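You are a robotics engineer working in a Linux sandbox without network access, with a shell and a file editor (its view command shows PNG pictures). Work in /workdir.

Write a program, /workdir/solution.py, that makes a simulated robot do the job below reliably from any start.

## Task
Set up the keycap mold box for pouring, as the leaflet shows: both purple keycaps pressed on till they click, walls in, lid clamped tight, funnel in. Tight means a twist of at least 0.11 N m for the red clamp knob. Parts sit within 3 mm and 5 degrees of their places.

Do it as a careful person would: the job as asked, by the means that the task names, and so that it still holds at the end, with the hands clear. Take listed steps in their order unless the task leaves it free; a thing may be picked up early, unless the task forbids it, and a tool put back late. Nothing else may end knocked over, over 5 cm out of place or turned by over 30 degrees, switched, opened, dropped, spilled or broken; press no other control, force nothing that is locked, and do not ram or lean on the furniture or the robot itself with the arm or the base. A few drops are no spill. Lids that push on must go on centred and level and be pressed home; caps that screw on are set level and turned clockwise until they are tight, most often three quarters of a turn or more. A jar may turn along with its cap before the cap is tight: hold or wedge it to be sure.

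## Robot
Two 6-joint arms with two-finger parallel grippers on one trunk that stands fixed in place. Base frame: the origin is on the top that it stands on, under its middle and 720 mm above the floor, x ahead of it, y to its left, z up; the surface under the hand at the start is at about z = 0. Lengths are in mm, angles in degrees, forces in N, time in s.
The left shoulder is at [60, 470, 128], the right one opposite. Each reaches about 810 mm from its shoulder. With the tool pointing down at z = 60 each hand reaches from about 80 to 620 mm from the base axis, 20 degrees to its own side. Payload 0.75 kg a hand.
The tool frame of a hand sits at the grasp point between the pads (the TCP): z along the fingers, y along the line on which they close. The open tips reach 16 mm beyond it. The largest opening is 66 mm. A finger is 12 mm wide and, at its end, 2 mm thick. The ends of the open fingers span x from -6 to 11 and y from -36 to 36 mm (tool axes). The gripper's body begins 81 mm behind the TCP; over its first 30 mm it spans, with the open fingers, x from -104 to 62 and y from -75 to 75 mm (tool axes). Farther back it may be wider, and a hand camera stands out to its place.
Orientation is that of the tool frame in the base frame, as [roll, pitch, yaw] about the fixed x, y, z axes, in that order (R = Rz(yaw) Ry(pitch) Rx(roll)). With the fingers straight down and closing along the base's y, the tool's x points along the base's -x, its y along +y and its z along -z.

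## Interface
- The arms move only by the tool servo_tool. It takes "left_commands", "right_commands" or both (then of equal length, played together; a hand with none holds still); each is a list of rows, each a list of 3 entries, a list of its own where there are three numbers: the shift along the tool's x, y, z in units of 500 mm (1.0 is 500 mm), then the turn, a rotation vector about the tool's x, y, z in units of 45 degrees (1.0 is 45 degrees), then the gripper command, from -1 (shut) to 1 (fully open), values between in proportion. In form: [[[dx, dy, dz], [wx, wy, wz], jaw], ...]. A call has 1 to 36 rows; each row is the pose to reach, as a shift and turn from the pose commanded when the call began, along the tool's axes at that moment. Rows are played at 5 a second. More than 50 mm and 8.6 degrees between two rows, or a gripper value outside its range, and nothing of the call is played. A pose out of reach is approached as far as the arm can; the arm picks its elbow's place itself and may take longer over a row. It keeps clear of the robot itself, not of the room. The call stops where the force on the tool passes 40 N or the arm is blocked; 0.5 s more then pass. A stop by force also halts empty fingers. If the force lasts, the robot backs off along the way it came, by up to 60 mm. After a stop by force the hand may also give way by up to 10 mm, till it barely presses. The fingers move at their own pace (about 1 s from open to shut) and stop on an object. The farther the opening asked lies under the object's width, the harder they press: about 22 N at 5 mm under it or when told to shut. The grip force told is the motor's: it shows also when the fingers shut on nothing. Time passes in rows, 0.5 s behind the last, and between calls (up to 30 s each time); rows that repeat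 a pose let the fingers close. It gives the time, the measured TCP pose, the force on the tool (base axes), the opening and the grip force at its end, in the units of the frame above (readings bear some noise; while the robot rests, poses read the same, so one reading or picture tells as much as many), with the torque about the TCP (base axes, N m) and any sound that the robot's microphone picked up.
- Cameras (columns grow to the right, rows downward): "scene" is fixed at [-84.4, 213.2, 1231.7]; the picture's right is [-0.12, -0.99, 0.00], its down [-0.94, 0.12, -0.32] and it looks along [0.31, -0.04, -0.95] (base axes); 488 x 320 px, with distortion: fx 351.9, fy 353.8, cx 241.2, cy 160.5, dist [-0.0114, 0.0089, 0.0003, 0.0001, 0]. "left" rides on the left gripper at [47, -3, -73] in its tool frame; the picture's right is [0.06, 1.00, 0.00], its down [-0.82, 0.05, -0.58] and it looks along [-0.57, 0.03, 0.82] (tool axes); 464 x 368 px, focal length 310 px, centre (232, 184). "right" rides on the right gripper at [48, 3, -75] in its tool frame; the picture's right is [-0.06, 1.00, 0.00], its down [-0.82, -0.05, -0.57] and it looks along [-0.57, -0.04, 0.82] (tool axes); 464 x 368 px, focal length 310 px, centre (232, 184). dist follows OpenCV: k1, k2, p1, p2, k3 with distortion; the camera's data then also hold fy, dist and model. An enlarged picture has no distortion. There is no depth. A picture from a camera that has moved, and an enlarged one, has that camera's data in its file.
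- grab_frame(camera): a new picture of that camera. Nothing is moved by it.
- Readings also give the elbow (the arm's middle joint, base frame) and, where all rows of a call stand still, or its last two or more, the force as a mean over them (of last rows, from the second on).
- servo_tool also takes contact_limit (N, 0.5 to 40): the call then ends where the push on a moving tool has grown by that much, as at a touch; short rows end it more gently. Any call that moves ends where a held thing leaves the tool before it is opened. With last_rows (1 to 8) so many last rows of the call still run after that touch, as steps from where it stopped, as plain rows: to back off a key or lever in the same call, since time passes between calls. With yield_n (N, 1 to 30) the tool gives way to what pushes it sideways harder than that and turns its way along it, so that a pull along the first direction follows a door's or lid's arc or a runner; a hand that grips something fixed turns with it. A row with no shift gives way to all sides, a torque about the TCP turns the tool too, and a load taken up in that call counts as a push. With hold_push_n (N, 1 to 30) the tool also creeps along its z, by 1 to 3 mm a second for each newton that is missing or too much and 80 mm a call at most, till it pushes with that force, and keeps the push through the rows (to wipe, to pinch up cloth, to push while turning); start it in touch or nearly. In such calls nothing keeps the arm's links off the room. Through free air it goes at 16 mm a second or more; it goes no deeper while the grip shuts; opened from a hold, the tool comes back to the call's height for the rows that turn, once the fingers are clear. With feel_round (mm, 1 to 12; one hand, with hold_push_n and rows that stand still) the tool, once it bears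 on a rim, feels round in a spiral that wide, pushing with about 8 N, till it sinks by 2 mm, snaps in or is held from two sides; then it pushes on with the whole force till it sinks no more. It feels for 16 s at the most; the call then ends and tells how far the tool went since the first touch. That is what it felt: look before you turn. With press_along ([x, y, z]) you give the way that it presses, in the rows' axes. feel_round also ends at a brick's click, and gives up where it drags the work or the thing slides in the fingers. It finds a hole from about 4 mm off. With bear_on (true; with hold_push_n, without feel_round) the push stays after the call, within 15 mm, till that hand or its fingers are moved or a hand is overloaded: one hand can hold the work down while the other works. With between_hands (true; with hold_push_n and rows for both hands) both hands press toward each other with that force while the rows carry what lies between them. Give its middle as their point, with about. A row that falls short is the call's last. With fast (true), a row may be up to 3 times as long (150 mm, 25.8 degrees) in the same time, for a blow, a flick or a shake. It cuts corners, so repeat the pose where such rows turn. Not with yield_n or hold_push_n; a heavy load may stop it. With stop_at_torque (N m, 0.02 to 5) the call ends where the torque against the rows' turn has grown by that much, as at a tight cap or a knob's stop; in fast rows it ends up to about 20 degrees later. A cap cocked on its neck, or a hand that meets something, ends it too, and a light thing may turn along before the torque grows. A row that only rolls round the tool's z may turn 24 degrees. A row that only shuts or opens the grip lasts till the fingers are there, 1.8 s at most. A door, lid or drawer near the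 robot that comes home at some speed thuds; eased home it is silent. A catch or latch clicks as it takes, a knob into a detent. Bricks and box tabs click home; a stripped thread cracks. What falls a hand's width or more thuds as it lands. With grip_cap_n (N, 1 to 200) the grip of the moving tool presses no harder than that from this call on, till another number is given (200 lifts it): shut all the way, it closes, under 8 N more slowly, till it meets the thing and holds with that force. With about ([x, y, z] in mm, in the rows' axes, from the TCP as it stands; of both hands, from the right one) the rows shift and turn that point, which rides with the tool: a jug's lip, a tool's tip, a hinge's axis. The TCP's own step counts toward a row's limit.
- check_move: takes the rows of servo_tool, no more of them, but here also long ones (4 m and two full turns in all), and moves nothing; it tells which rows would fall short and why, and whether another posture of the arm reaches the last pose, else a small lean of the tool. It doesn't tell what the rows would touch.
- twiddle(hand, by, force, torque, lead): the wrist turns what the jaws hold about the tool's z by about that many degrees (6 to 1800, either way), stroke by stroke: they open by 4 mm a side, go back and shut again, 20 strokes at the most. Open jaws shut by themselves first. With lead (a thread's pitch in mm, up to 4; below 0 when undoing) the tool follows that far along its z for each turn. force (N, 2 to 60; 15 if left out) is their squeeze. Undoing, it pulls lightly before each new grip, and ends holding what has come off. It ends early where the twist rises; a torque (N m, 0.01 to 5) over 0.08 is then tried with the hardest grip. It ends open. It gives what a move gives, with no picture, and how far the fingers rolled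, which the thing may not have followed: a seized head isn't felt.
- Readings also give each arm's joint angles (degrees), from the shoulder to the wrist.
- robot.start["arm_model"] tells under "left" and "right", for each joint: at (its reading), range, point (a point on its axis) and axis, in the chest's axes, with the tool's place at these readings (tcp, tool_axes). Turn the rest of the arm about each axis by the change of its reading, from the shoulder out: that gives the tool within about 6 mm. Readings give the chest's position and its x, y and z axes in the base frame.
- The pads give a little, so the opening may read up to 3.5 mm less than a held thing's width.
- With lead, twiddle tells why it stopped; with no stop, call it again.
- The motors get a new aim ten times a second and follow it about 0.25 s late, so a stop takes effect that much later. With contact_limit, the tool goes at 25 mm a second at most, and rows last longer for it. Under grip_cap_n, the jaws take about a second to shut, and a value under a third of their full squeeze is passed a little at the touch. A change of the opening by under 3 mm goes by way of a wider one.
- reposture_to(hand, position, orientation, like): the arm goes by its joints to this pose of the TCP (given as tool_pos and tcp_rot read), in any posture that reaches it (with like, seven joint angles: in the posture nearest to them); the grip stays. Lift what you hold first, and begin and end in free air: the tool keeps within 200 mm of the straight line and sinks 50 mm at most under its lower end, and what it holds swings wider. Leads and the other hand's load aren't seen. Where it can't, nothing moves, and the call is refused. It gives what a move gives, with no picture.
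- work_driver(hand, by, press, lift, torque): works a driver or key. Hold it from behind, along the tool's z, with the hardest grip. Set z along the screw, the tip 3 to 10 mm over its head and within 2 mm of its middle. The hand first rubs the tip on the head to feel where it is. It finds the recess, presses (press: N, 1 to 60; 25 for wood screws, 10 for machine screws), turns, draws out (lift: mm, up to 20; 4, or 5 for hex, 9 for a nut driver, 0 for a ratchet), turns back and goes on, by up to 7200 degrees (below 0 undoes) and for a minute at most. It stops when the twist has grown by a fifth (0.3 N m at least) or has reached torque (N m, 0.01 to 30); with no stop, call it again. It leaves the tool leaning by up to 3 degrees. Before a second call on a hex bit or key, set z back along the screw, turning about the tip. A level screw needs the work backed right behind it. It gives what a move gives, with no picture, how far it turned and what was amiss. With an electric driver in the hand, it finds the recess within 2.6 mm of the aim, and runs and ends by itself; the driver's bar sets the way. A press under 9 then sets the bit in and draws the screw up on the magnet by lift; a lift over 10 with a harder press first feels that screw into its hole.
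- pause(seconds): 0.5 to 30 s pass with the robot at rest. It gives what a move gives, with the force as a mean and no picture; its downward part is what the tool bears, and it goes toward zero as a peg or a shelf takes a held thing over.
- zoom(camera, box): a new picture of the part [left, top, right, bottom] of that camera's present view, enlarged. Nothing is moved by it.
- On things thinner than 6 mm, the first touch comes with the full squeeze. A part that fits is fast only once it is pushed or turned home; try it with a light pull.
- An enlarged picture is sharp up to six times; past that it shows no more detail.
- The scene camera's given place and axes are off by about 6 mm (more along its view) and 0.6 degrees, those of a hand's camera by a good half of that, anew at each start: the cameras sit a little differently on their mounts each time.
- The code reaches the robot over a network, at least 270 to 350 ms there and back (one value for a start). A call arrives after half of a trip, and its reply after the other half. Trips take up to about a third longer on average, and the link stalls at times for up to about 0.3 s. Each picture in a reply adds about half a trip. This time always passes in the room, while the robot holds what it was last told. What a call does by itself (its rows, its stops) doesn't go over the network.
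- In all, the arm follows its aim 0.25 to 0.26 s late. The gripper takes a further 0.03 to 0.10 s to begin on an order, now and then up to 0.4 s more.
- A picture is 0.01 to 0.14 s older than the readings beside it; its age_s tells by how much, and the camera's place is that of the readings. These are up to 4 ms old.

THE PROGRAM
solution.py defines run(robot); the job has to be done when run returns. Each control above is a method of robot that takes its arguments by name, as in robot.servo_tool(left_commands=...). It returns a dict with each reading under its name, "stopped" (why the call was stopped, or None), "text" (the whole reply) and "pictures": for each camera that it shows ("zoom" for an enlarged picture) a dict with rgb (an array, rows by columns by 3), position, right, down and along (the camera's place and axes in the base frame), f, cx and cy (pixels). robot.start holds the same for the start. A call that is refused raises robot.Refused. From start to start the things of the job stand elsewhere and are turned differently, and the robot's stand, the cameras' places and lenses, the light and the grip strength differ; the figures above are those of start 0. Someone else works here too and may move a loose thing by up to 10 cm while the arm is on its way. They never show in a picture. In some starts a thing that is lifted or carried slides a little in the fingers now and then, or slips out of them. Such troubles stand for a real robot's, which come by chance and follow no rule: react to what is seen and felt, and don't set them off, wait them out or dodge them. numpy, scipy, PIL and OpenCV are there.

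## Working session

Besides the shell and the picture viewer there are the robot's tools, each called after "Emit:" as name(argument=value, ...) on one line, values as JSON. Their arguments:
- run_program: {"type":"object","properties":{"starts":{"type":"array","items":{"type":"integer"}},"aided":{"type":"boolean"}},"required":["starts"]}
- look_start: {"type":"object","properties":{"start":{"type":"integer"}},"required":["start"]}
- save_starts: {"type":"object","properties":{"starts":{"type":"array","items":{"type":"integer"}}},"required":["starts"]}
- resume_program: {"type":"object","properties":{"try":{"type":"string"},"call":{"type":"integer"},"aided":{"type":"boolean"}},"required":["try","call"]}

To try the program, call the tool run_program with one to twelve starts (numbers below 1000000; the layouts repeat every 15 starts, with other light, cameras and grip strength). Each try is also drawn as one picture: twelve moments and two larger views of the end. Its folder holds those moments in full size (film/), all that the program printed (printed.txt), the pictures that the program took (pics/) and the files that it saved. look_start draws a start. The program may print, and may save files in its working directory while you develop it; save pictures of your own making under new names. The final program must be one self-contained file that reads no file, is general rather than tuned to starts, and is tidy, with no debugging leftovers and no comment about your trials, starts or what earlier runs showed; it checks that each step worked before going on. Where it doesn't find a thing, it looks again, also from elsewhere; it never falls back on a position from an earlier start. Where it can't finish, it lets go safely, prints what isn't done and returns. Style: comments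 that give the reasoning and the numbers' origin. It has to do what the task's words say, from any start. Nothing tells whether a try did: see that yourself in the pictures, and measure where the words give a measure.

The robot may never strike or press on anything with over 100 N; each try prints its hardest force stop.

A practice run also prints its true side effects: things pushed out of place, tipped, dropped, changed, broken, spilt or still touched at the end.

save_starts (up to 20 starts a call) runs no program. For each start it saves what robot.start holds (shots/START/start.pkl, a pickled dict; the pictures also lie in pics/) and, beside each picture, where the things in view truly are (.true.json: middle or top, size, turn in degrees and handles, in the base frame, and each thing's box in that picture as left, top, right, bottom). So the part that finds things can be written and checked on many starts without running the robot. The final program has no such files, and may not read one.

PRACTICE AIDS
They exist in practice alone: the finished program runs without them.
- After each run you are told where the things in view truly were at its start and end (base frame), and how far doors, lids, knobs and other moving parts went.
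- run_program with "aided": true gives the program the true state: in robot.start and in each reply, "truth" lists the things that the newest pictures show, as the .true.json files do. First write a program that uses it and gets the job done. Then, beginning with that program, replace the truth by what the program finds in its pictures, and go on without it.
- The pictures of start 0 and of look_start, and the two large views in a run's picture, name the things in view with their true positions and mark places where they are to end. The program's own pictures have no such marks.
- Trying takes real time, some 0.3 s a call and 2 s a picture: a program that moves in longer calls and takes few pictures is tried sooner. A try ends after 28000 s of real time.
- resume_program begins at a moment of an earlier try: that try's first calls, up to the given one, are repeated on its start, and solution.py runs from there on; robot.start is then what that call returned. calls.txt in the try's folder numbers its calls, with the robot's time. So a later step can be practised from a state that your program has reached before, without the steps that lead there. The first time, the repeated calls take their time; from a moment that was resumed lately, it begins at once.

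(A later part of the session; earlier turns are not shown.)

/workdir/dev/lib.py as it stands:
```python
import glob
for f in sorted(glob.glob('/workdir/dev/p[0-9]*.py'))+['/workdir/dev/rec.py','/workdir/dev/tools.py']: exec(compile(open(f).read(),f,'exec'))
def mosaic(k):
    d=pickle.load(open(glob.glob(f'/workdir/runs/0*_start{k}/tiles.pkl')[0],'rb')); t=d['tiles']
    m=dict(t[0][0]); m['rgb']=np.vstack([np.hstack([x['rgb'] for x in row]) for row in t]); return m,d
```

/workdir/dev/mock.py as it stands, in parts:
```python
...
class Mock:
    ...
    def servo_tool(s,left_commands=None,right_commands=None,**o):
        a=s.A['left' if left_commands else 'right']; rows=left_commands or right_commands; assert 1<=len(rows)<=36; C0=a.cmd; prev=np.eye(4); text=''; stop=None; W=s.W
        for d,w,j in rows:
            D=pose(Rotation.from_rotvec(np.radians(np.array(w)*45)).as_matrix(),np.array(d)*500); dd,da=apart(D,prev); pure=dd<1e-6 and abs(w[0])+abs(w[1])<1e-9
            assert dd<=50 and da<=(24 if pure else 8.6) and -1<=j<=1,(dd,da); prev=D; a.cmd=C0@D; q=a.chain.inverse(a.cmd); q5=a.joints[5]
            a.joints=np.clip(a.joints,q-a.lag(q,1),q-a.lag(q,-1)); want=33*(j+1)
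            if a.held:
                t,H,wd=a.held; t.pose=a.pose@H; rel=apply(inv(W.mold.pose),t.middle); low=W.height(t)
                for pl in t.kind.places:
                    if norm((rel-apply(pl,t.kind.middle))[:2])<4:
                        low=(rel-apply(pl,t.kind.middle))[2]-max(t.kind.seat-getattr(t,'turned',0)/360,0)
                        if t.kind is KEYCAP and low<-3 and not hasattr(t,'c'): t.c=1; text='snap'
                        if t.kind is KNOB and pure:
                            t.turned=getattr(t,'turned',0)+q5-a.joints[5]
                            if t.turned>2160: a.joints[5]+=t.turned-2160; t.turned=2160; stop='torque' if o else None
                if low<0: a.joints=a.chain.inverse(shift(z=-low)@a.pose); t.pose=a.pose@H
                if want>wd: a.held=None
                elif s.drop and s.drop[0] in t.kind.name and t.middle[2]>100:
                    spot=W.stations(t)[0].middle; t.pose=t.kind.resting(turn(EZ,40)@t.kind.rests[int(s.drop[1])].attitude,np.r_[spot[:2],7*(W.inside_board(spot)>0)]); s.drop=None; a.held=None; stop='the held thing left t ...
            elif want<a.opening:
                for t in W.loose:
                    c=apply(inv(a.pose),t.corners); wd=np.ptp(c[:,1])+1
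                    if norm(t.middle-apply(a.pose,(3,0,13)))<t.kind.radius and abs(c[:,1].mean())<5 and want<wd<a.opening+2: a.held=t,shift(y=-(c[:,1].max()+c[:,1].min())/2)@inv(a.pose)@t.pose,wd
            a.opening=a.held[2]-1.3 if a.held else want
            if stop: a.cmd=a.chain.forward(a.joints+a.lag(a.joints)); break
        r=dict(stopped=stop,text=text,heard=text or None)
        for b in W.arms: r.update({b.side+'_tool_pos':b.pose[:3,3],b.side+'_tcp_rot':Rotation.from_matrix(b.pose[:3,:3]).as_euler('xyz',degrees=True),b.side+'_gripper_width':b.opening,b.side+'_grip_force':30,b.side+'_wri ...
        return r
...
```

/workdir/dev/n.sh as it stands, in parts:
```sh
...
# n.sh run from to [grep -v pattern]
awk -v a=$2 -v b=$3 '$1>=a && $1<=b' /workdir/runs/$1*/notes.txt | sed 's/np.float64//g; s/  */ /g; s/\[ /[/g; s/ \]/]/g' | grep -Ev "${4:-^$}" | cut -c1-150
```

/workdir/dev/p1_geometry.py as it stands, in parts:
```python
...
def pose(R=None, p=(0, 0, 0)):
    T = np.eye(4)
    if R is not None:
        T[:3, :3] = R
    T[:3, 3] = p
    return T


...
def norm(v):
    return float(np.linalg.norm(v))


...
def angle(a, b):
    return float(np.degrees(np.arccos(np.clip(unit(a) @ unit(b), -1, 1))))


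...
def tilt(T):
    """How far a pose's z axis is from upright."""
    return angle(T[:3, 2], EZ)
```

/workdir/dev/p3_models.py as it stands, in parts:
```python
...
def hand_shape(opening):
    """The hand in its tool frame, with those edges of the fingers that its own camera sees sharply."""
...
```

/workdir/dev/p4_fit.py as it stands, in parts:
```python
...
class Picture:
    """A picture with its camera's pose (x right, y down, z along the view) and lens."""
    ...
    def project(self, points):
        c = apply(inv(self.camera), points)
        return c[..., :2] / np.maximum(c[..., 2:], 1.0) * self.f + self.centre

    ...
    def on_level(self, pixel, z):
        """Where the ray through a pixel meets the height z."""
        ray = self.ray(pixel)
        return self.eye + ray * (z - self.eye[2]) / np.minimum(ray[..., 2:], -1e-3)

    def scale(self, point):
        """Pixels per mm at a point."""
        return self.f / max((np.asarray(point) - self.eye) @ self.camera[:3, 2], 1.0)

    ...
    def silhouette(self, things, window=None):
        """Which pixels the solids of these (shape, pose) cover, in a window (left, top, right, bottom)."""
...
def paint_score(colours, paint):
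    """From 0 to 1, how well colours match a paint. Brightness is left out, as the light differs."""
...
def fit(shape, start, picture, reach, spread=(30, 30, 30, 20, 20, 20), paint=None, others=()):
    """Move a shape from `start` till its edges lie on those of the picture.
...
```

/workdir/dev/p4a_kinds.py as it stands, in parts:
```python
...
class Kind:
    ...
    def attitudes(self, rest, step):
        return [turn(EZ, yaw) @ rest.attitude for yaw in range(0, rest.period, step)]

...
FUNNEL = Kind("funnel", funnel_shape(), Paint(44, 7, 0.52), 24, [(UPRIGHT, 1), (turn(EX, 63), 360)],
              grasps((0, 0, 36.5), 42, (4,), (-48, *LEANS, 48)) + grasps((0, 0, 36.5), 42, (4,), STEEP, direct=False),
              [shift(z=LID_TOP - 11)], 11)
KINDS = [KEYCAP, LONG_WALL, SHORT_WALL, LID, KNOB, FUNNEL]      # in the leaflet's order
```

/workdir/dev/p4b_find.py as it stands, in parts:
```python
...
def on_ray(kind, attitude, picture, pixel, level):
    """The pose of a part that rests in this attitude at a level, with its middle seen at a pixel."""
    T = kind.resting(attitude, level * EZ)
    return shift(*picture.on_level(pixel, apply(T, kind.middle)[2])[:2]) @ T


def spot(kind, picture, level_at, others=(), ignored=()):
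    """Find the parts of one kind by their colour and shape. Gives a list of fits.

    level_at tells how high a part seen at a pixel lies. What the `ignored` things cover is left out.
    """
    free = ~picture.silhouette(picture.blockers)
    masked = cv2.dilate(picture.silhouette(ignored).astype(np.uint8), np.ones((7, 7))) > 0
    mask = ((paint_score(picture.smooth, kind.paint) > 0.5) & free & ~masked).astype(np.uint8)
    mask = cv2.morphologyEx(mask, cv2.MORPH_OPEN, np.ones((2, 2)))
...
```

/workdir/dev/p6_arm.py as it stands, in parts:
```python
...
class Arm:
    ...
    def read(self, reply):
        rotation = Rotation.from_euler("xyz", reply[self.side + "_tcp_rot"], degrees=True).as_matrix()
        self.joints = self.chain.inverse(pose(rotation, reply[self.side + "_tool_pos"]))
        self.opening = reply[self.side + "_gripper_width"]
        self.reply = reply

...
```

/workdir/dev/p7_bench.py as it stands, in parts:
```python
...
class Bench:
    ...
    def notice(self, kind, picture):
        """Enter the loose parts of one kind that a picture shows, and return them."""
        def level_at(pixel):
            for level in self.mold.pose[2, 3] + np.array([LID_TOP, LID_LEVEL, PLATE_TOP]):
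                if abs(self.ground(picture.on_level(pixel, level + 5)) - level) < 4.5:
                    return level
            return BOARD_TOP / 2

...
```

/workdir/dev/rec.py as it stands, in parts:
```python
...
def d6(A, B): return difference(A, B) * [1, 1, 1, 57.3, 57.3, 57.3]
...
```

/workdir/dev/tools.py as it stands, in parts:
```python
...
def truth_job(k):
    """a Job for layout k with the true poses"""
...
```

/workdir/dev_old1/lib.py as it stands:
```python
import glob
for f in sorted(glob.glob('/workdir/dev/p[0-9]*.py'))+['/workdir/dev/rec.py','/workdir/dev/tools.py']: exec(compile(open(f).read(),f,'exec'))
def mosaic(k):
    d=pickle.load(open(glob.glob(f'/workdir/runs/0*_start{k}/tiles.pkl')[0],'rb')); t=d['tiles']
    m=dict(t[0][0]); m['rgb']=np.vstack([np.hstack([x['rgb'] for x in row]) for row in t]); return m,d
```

```bash
cd /workdir/dev; awk '/===== lid/{n++} /===== knob/{n=0} n==1' /tmp/mock11/notes.txt | sed 's/np.float64//g; s/  */ /g' | cut -c1-140 | grep -Ev " v[0-9]|level|leaning" | head -60
```

```text
243 ===== lid
247 located 0.99 357 [ 0.67 0.59 -1.18 -0.1 -0.01 -0.04] free 0.99 1.04 
247 free 1.0 359 [ 0.03 0.4 -0.25 -0.24 -0.04 0.01] tilt 0.36 z 13.63
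251 free 1.0 362 [-0.07 0.78 0.7 -0.35 -0.08 0.05] tilt 0.33 z 15.28
251 pick lid right 13.4 lean 0.13 tilt 0.13 height 7.93 [-0.07 0.8 0.53 -0.15 -0.02 0.07]
256 at [ 0. 0. 0. 0. -0. 0.]
257 grip 55.69 30 [ 0. 0. 0. 0. -0. 0.]
260 in hand 1.0 338 [-0.12 -0.13 -0.41 0.05 0.17 0.02] opening 55.69
260 station [272.12 -33.78 7. ] 0.0
262 in hand 1.0 338 [-0.06 -0.11 -0.44 0.09 0.14 -0.02] opening 55.69
270 set down at -2
277 located 0.99 362 [-0.03 -0.7 -0.73 0.13 0.02 -0.24] free 0.99 1.1 
277 free 0.99 363 [-0. -0.43 -0.04 0.44 0.09 0.02] tilt 0.59 z 7.63
281 free 0.99 369 [0.24 0.15 2.4 0.56 0.29 0.04] tilt 0.71 z 9.47
281 pick lid left 1.2 lean 0.12 tilt 0.12 height 1.44 [ 0.27 -0.12 1.54 0.03 -0.01 0.01]
286 at [-0. 0. -0. 0. 0. 0.]
287 grip 55.87 30 [-0. 0. -0. 0. 0. 0.]
290 in hand 1.0 343 [-0.04 -0.04 -0.86 0.06 0.4 -0.02] opening 55.87
292 in hand 0.99 343 [-0.03 -0.04 -0.86 -0.06 0.46 -0.03] opening 55.87
292 located 0.89 1021 [-0.33 0.44 -0.57 -0.26 -0.2 0.28] free 0.88 0.45 
297 lined up [ 0. 22.]
298 down 16.0 0 -0.0 [ 0.05 16. ] [0, 0, 0]
299 down 14.0 0 -0.0 [ 0.06 14. ] [0, 0, 0]
300 down 12.0 0 -0.0 [ 0.08 12. ] [0, 0, 0]
301 down 10.0 0 -0.0 [ 0.09 10. ] [0, 0, 0]
302 down 8.0 0 -0.0 [0.11 8. ] [0, 0, 0]
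303 down -5.0 0 4.3 [ 0.19 -0.7 ] [0, 0, 0]
309 located 0.96 296 [ 0.07 -0.44 -0.21 0.25 0.51 -0.42] free 0.96 0.43 
309 in place 0.99 348 [ 0.55 0.99 -0.83 -0.15 -0.43 0.37]
```

```bash
cd /workdir/dev; python3 - <<'P'
def sub(f,a,b):
    s=open(f).read(); assert s.count(a)==1,(f,a,s.count(a)); open(f,'w').write(s.replace(a,b))
sub('mock.py',"                for t in W.loose:\n                    c=apply","                for t in sorted(W.loose,key=lambda t:-t.kind.radius):\n                    c=apply")
P
export OMP_NUM_THREADS=1; (timeout 570 python3 mock.py 3 2>&1 | tail -8 | cut -c1-700 > /tmp/a.txt) & timeout 570 python3 mock.py 7 knob:1 2>&1 | tail -8 | cut -c1-700; wait; cat /tmp/a.txt
```

```text
! the left arm was stopped on its way (the held thing left the tool); ! the fingers didn't close on the knob as they should; ! the funnel isn't where it was; ! the funnel isn't where it was; ! the funnel isn't where it was; ! the funnel isn't where it was; ! the funnel isn't where it was; ! the funnel isn't where it was; ! the funnel isn't where it was; ! the funnel isn't where it was; Stopped, as the funnel isn't where it was. Not done: funnel

time 254
long wall [ -0.1 -23.8  31. ] short wall [-43.9   0.2  31. ] long wall [ 0.1 24.1 31. ] short wall [44.1  0.2 31. ] lid [69.8 68.7  5. ] funnel [ -60.8 -181.7   16.2] keycap [14.8 -0.  26.4] knob [67.5  0.  60.7] keycap [-14.8   0.1  26.4] knob [-67.8  -0.1  60.7] 
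! the long wall isn't where it was; ! the fingers didn't close on the knob as they should; ! the knob wasn't where it had been; ! the knob wasn't where it had been; Stopped, as the knob wasn't where it had been. Not done: knob, knob, funnel

time 226
long wall [ -4.5 -24.1  25.8] short wall [-43.7   0.2  31. ] long wall [-0.4 24.  31. ] short wall [45.  -1.  33.5] lid [ 17.4 -48.7   6.5] funnel [ -53.  -103.    10.2] keycap [-15.2  -0.1  26.4] knob [ 196.  -205.     8.7] keycap [15.8  0.1 26.4] knob [67.4  0.5 64. ] 
```

```bash
cd /workdir/dev; awk '/===== funnel/{n++} n==1' /tmp/mock7/notes.txt | sed 's/np.float64//g; s/  */ /g' | cut -c1-140 | head -24; echo; grep -B12 -m2 "TROUBLE the fingers" /tmp/mock3/notes.txt | sed 's/np.float64//g; s/  */ /g' | cut -c1-140 | tail -14
```

```text
608 ===== funnel
610 free 0.48 490 [-0.77 2.91 -0.15 4.77 0.69 9.32] tilt 7.93 z 3.27
610 level 0 0.48 [ 2.29 -2.83 -3.46 -2.92 -1.34 4.91] z -0.04
610 level 7.0 0.26 [-1.72 1.26 3.53 -2.91 -1.35 5.45] z 6.95
610 leaning 0.39 [-1.87 7.35 4.27 10.85 -0.13 3.42] tilt 13.83
610 v122 funnel [0.48]
614 free 0.23 440 [ 4.65 0.4 -2.86 -2.09 -4.2 -0.44] tilt 4.7 z -2.9
614 level 0 0.21 [ 0.79 2.9 -0.01 0.01 -0. -134.97] z -0.05
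614 level 7.0 0.06 [ -2.56 5.44 6.99 0.01 0.01 -132.64] z 6.95
614 v123 close 0.21
614 pick funnel left 0.9 lean 12.01 tilt 0.01 height -7.05 [ 0.8 2.91 -0.01 -0.01 0.01 0.04]
614 TROUBLE the funnel isn't where it was
618 free 0.55 426 [ 5.32 -3.78 -0.18 -6.5 -7.19 9.08] tilt 16.29 z 2.28
618 level 0 0.6 [ 2.96 4.52 -2.51 -1.86 -13.15 -149.8 ] z -0.05
618 level 7.0 0.44 [ 1.58 6.61 4.47 -0.69 -12.73 -139.98] z 6.93
618 leaning 0.44 [ 6.83 -4.27 5.96 -11.6 -12.11 5.58] tilt 22.51
618 v124 funnel [0.6]
622 free 0.23 434 [ 1.87 -7.63 -1.19 -12.61 -1.43 4.62] tilt 12.7 z -1.24
622 level 0 0.21 [ 0.51 0.97 -0. 0.05 -0.05 -17.1 ] z -0.05
622 level 7.0 0.18 [ -1.9 1.66 6.99 0.01 -0.04 -14.44] z 6.95
622 v125 close 0.21
622 pick funnel left 0.8 lean 11.98 tilt 0.04 height -7.06 [ 0.45 0.92 -0. 0.05 -0.06 -2.1 ]
622 TROUBLE the funnel isn't where it was
626 free 0.62 425 [ 3.35 -4.23 0.74 -7.16 -5.04 8.32] tilt 14.89 z 2.74

549 v142 located 0.89
549 in place 0.94 263 [-0.29 -0.46 7.59 0.37 -0.27 -0. ]
549 v143 after
554 knob right -160 160 7.59
559 stroke 319.23 -0.0 25.23
567 stroke 319.23 -0.0 24.51
575 stroke 319.23 -0.0 25.09
582 located 0.92 1163 [ 0.02 -0.02 -0. -0.02 0.38 -0.01] free 0.93 0.15 
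582 v144 located 0.92
582 in place 0.95 263 [-0.14 -0.41 5.35 -0.01 -0.21 -0. ]
582 v145 after
587 knob right -160 160 5.35
589 TROUBLE the fingers didn't close on the knob as they should
```

```bash
cd /workdir/dev; python3 - <<'P'
import cv2,numpy as np
cv2.imwrite('/workdir/pics/t.png',np.hstack([cv2.resize(cv2.imread(f'/tmp/mock7/v{k}.jpg'),(500,397)) for k in (122,123,124)]))
P
grep survey /tmp/mock7/notes.txt | sed 's/np.float64//g'
```

```text
14 survey [0.95, 0.74, 0.88] [('keycap', (0.82), 0), ('keycap', (0.8), 1), ('long wall', (0.78), 3), ('long wall', (0.68), 2), ('short wall', (0.74), 4), ('short wall', (0.7), 3), ('lid', 0.97, 2), ('knob', (0.85), 8), ('knob', (0.8), 8), ('funnel', (0.59), 13)]
```

View /workdir/pics/t.png

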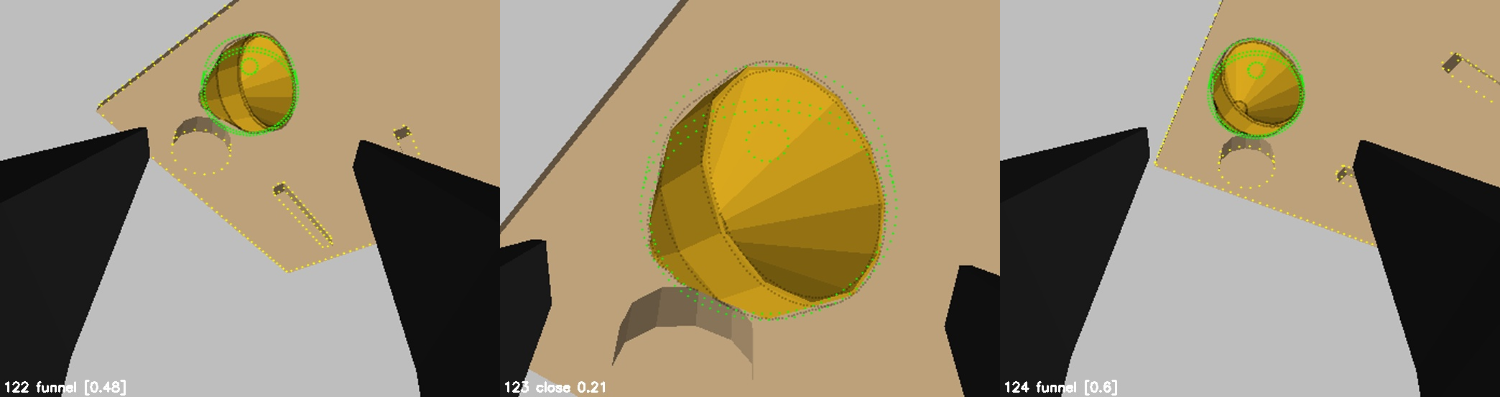

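```bash
cd /workdir/dev; cat > t8.py <<'P'
exec(open('/workdir/dev/lib.py').read())
def vl(path):
    d=pickle.load(open(path,'rb')); p=Picture(d['pic'])
    if d['tool'] is not None: p.blockers=[(hand_shape(round(min(d['opening'],66))),d['tool'])]
    return p,d
J=truth_job(7); F=[t for t in J.loose if t.kind is FUNNEL][0]; print(F.pose[:3,2],F.middle)
for k in (122,124):
    p,d=vl(f'/tmp/mock7/v{k}.pkl'); px=p.project(F.middle); kind=FUNNEL
    f=fit(kind.shape,F.pose,p,5,(10,10,4,8,8,15),kind.paint); print('from truth',round(f.score,2),d6(f.pose,F.pose))
    m=(paint_score(p.smooth,kind.paint)>.5); c=np.argwhere(m).mean(0)[::-1]; print(px,c)
    out=[]
    for att in kind.attitudes(kind.rests[1],15):
        T=on_ray(kind,att,p,c,3.5); s=p.silhouette([(kind.shape,T)]); f=fit(kind.shape,T,p,0.15*kind.radius+1.5,(10,10,4,8,8,15),kind.paint)
        out.append((round(angle(T[:3,2],F.pose[:3,2])),round((s&m).sum()/(s|m).sum(),2),round(f.score,2)))
    print(*sorted(out))
P
OMP_NUM_THREADS=1 python3 t8.py | sed 's/np.float64//g; s/[(),]//g'
```

```text
[-0.02  0.89  0.45] [ 209.   -113.     22.23]
from truth 0.9 [-1.3   0.42  3.65  0.33 -0.14  0.01]
[218.63  83.05] [233.14  78.91]
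1 0.62 0.45 12 0.6 0.76 14 0.63 0.5 26 0.58 0.47 28 0.64 0.28 39 0.57 0.32 41 0.65 0.22 52 0.58 0.29 54 0.64 0.21 65 0.59 0.41 67 0.64 0.2 77 0.6 0.55 79 0.64 0.26 89 0.6 0.36 91 0.66 0.31 100 0.6 0.28 102 0.67 0.44 110 0.61 0.26 111 0.67 0.5 118 0.63 0.28 119 0.69 0.56 124 0.64 0.24 124 0.69 0.56 126 0.66 0.24
from truth 0.82 [-1.11  0.25  2.8  -1.1   0.29 -1.65]
[227.17  93.81] [237.97  82.63]
1 0.59 0.42 12 0.59 0.41 14 0.6 0.45 26 0.59 0.42 28 0.6 0.36 39 0.59 0.44 41 0.62 0.25 52 0.59 0.39 54 0.64 0.3 65 0.6 0.48 67 0.66 0.24 77 0.62 0.52 79 0.68 0.29 89 0.63 0.35 91 0.69 0.26 100 0.64 0.31 102 0.69 0.3 110 0.65 0.28 111 0.68 0.42 118 0.66 0.28 119 0.68 0.43 124 0.66 0.27 124 0.67 0.3 126 0.67 0.27
```

```bash
cd /workdir/dev; python3 - <<'P'
def between(f,a,b,new):
    s=open(f).read(); i=s.index(a); j=s.index(b,i) if b else len(s); open(f,'w').write(s[:i]+new+s[j:])
between('p4b_find.py','def spot(',None,'''def match_blob(kind, picture, blob, level, others):
    """The fit of a part to a blob of its colour, scored by its edges and by how well it covers the blob."""
    rows, columns = np.nonzero(blob)
    size = int(kind.radius * picture.scale(picture.on_level((columns[0], rows[0]), level)))
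    left, top, right, bottom = window = np.clip(
        [columns.min() - size, rows.min() - size, columns.max() + size, rows.max() + size], 0, np.tile(picture.size, 2))
    free = ~picture.silhouette(picture.blockers, window)
    blob = cv2.morphologyEx(blob[top:bottom, left:right].astype(np.uint8), cv2.MORPH_CLOSE, np.ones((1 + size // 2,) * 2)) > 0

    def covered(T):
        return picture.silhouette([(kind.shape, T)], window) & free

    def centre(mask):
        return np.argwhere(mask).sum(0)[::-1] / max(mask.sum(), 1) + (left, top)

    def overlap(T):
        """Most parts stand upright, so other poses count a little less."""
        mask = covered(T)
        return (mask & blob).sum() / (mask | blob).sum() * (1.0 if tilt(T) < 35 else 0.9)

    def centred(attitude):
        first = on_ray(kind, attitude, picture, centre(blob), level)
        return on_ray(kind, attitude, picture, 2 * centre(blob) - centre(covered(first)), level)

    starts = []
    for rest in kind.rests:
        poses = map(centred, kind.attitudes(rest, 15))
        starts += sorted(((overlap(T), T) for T in poses), key=lambda start: -start[0])[:4]
    most = max(share for share, _ in starts)
    fits = [fit(kind.shape, T, picture, 0.15 * kind.radius + 1.5, (10, 10, 4, 8, 8, 15), kind.paint, others)
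            for share, T in starts if share >= 0.75 * most]
    return max((found._replace(score=found.score * overlap(found.pose)) for found in fits), key=lambda found: found.score)


def spot(kind, picture, level_at, others=(), ignored=()):
    """Find the parts of one kind by their colour and shape. Gives a list of fits.

    level_at tells how high a part seen at a pixel lies. What the `ignored` things cover is left out.
    """
    masked = cv2.dilate(picture.silhouette(ignored).astype(np.uint8), np.ones((7, 7))) > 0
    mask = (paint_score(picture.smooth, kind.paint) > 0.5) & ~picture.silhouette(picture.blockers) & ~masked
    mask = cv2.morphologyEx(mask.astype(np.uint8), cv2.MORPH_OPEN, np.ones((2, 2)))
    count, labels, boxes, centres = cv2.connectedComponentsWithStats(mask)
    found = []
    for label in range(1, count):
        _, _, width, height, area = boxes[label]
        size = kind.radius * picture.scale(picture.on_level(centres[label], 15))
        # A blob far too large is something else of that colour, one far too small a speck or a glint.
        if size > 4 and 0.15 * size ** 2 < area < 6 * size ** 2 and 0.6 * size < max(width, height) < 3.5 * size:
            found.append(match_blob(kind, picture, labels == label, level_at(centres[label]), others))
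    return found
''')
P
cat > t9.py <<'P'
exec(open('/workdir/dev/lib.py').read())
for k in map(int,sys.argv[1:]):
    J=truth_job(k); true=J.loose; J.loose=[]; m,d=mosaic(k); p=Picture(m); t0=time.time(); out=[]
    for kind in KINDS:
        for t in J.notice(kind,p):
            o=min([o for o in true if o.kind is kind],key=lambda o:norm(o.middle-t.middle)); out.append(f"{kind.name[:3]} {t.score:.2f} d{norm(o.middle-t.middle):.0f} t{tilt(t.pose):.0f}/{tilt(o.pose):.0f}")
    print(k,round(time.time()-t0),' | '.join(out))
P
export OMP_NUM_THREADS=1; python3 t9.py 0 1 2 3 > /tmp/a.txt 2>&1 & python3 t9.py 4 5 6 7 >/tmp/b.txt 2>&1; wait; cat /tmp/a.txt /tmp/b.txt
```

```text
0 16 key 0.57 d5 t7/0 | key 0.50 d4 t10/0 | key 0.20 d570 t120/0 | key 0.19 d543 t119/0 | key 0.12 d535 t118/0 | key 0.21 d561 t119/0 | key 0.15 d551 t117/0 | key 0.40 d539 t105/0 | lon 0.66 d5 t4/0 | lon 0.70 d4 t4/0 | sho 0.70 d5 t5/0 | sho 0.14 d329 t3/0 | sho 0.78 d5 t3/0 | lid 1.00 d12 t2/0 | kno 0.71 d6 t7/0 | kno 0.83 d2 t7/31 | fun 0.89 d6 t2/0
1 10 key 0.50 d5 t2/0 | key 0.45 d6 t1/0 | key 0.16 d561 t108/0 | lon 0.62 d7 t6/0 | lon 0.57 d5 t5/0 | sho 0.36 d319 t4/0 | sho 0.78 d6 t4/0 | sho 0.66 d6 t3/0 | lid 1.00 d6 t2/0 | kno 0.74 d6 t6/0 | kno 0.83 d5 t11/0 | fun 0.81 d5 t2/0
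2 12 key 0.70 d25 t1/0 | key 0.34 d508 t126/0 | key 0.14 d604 t127/0 | key 0.41 d622 t98/0 | lon 0.55 d13 t14/0 | lon 0.60 d11 t15/0 | lon 0.42 d654 t7/0 | lon 0.25 d777 t86/0 | sho 0.51 d16 t4/0 | sho 0.53 d15 t2/0 | lid 0.92 d13 t1/0 | kno 0.64 d22 t2/0 | kno 0.71 d13 t3/0 | fun 0.75 d22 t63/63
3 11 key 0.64 d12 t0/0 | key 0.57 d12 t1/0 | lon 0.67 d16 t5/0 | lon 0.68 d16 t5/0 | sho 0.83 d16 t5/0 | sho 0.87 d15 t4/0 | lid 0.94 d16 t2/0 | kno 0.83 d16 t8/0 | kno 0.74 d11 t8/0 | fun 0.62 d10 t63/63
4 16 key 0.71 d10 t2/0 | key 0.64 d16 t1/0 | key 0.15 d572 t124/0 | key 0.35 d586 t128/0 | key 0.40 d597 t2/0 | lon 0.64 d9 t6/0 | lon 0.65 d10 t11/0 | sho 0.50 d12 t10/0 | sho 0.50 d10 t5/0 | lid 0.83 d14 t3/0 | kno 0.74 d14 t4/0 | kno 0.80 d11 t7/0 | fun 0.75 d16 t1/0
5 10 key 0.70 d11 t2/0 | key 0.67 d5 t15/28 | key 0.33 d815 t121/28 | lon 0.59 d6 t10/0 | lon 0.58 d6 t8/0 | sho 0.56 d6 t19/0 | sho 0.57 d6 t16/0 | lid 0.93 d5 t2/0 | kno 0.68 d2 t6/12 | kno 0.80 d4 t5/0 | fun 0.85 d4 t2/0
6 9 key 0.57 d22 t3/0 | key 0.57 d21 t2/0 | key 0.16 d455 t126/0 | key 0.40 d505 t123/0 | lon 0.45 d20 t9/0 | lon 0.49 d20 t9/0 | sho 0.67 d20 t5/0 | sho 0.68 d20 t3/0 | lid 1.00 d22 t2/0 | kno 0.67 d21 t6/0 | kno 0.70 d21 t8/0 | fun 0.80 d21 t0/0
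7 10 key 0.66 d11 t2/0 | key 0.69 d10 t1/0 | key 0.13 d731 t124/0 | key 0.17 d758 t114/0 | key 0.20 d743 t120/0 | key 0.13 d727 t118/0 | key 0.42 d717 t93/0 | lon 0.71 d13 t8/0 | lon 0.71 d11 t8/0 | sho 0.13 d358 t5/0 | sho 0.82 d11 t6/0 | sho 0.77 d11 t6/0 | lid 0.91 d25 t1/0 | kno 0.76 d12 t7/0 | kno 0.89 d10 t7/0 | fun 0.72 d14 t63/63
```

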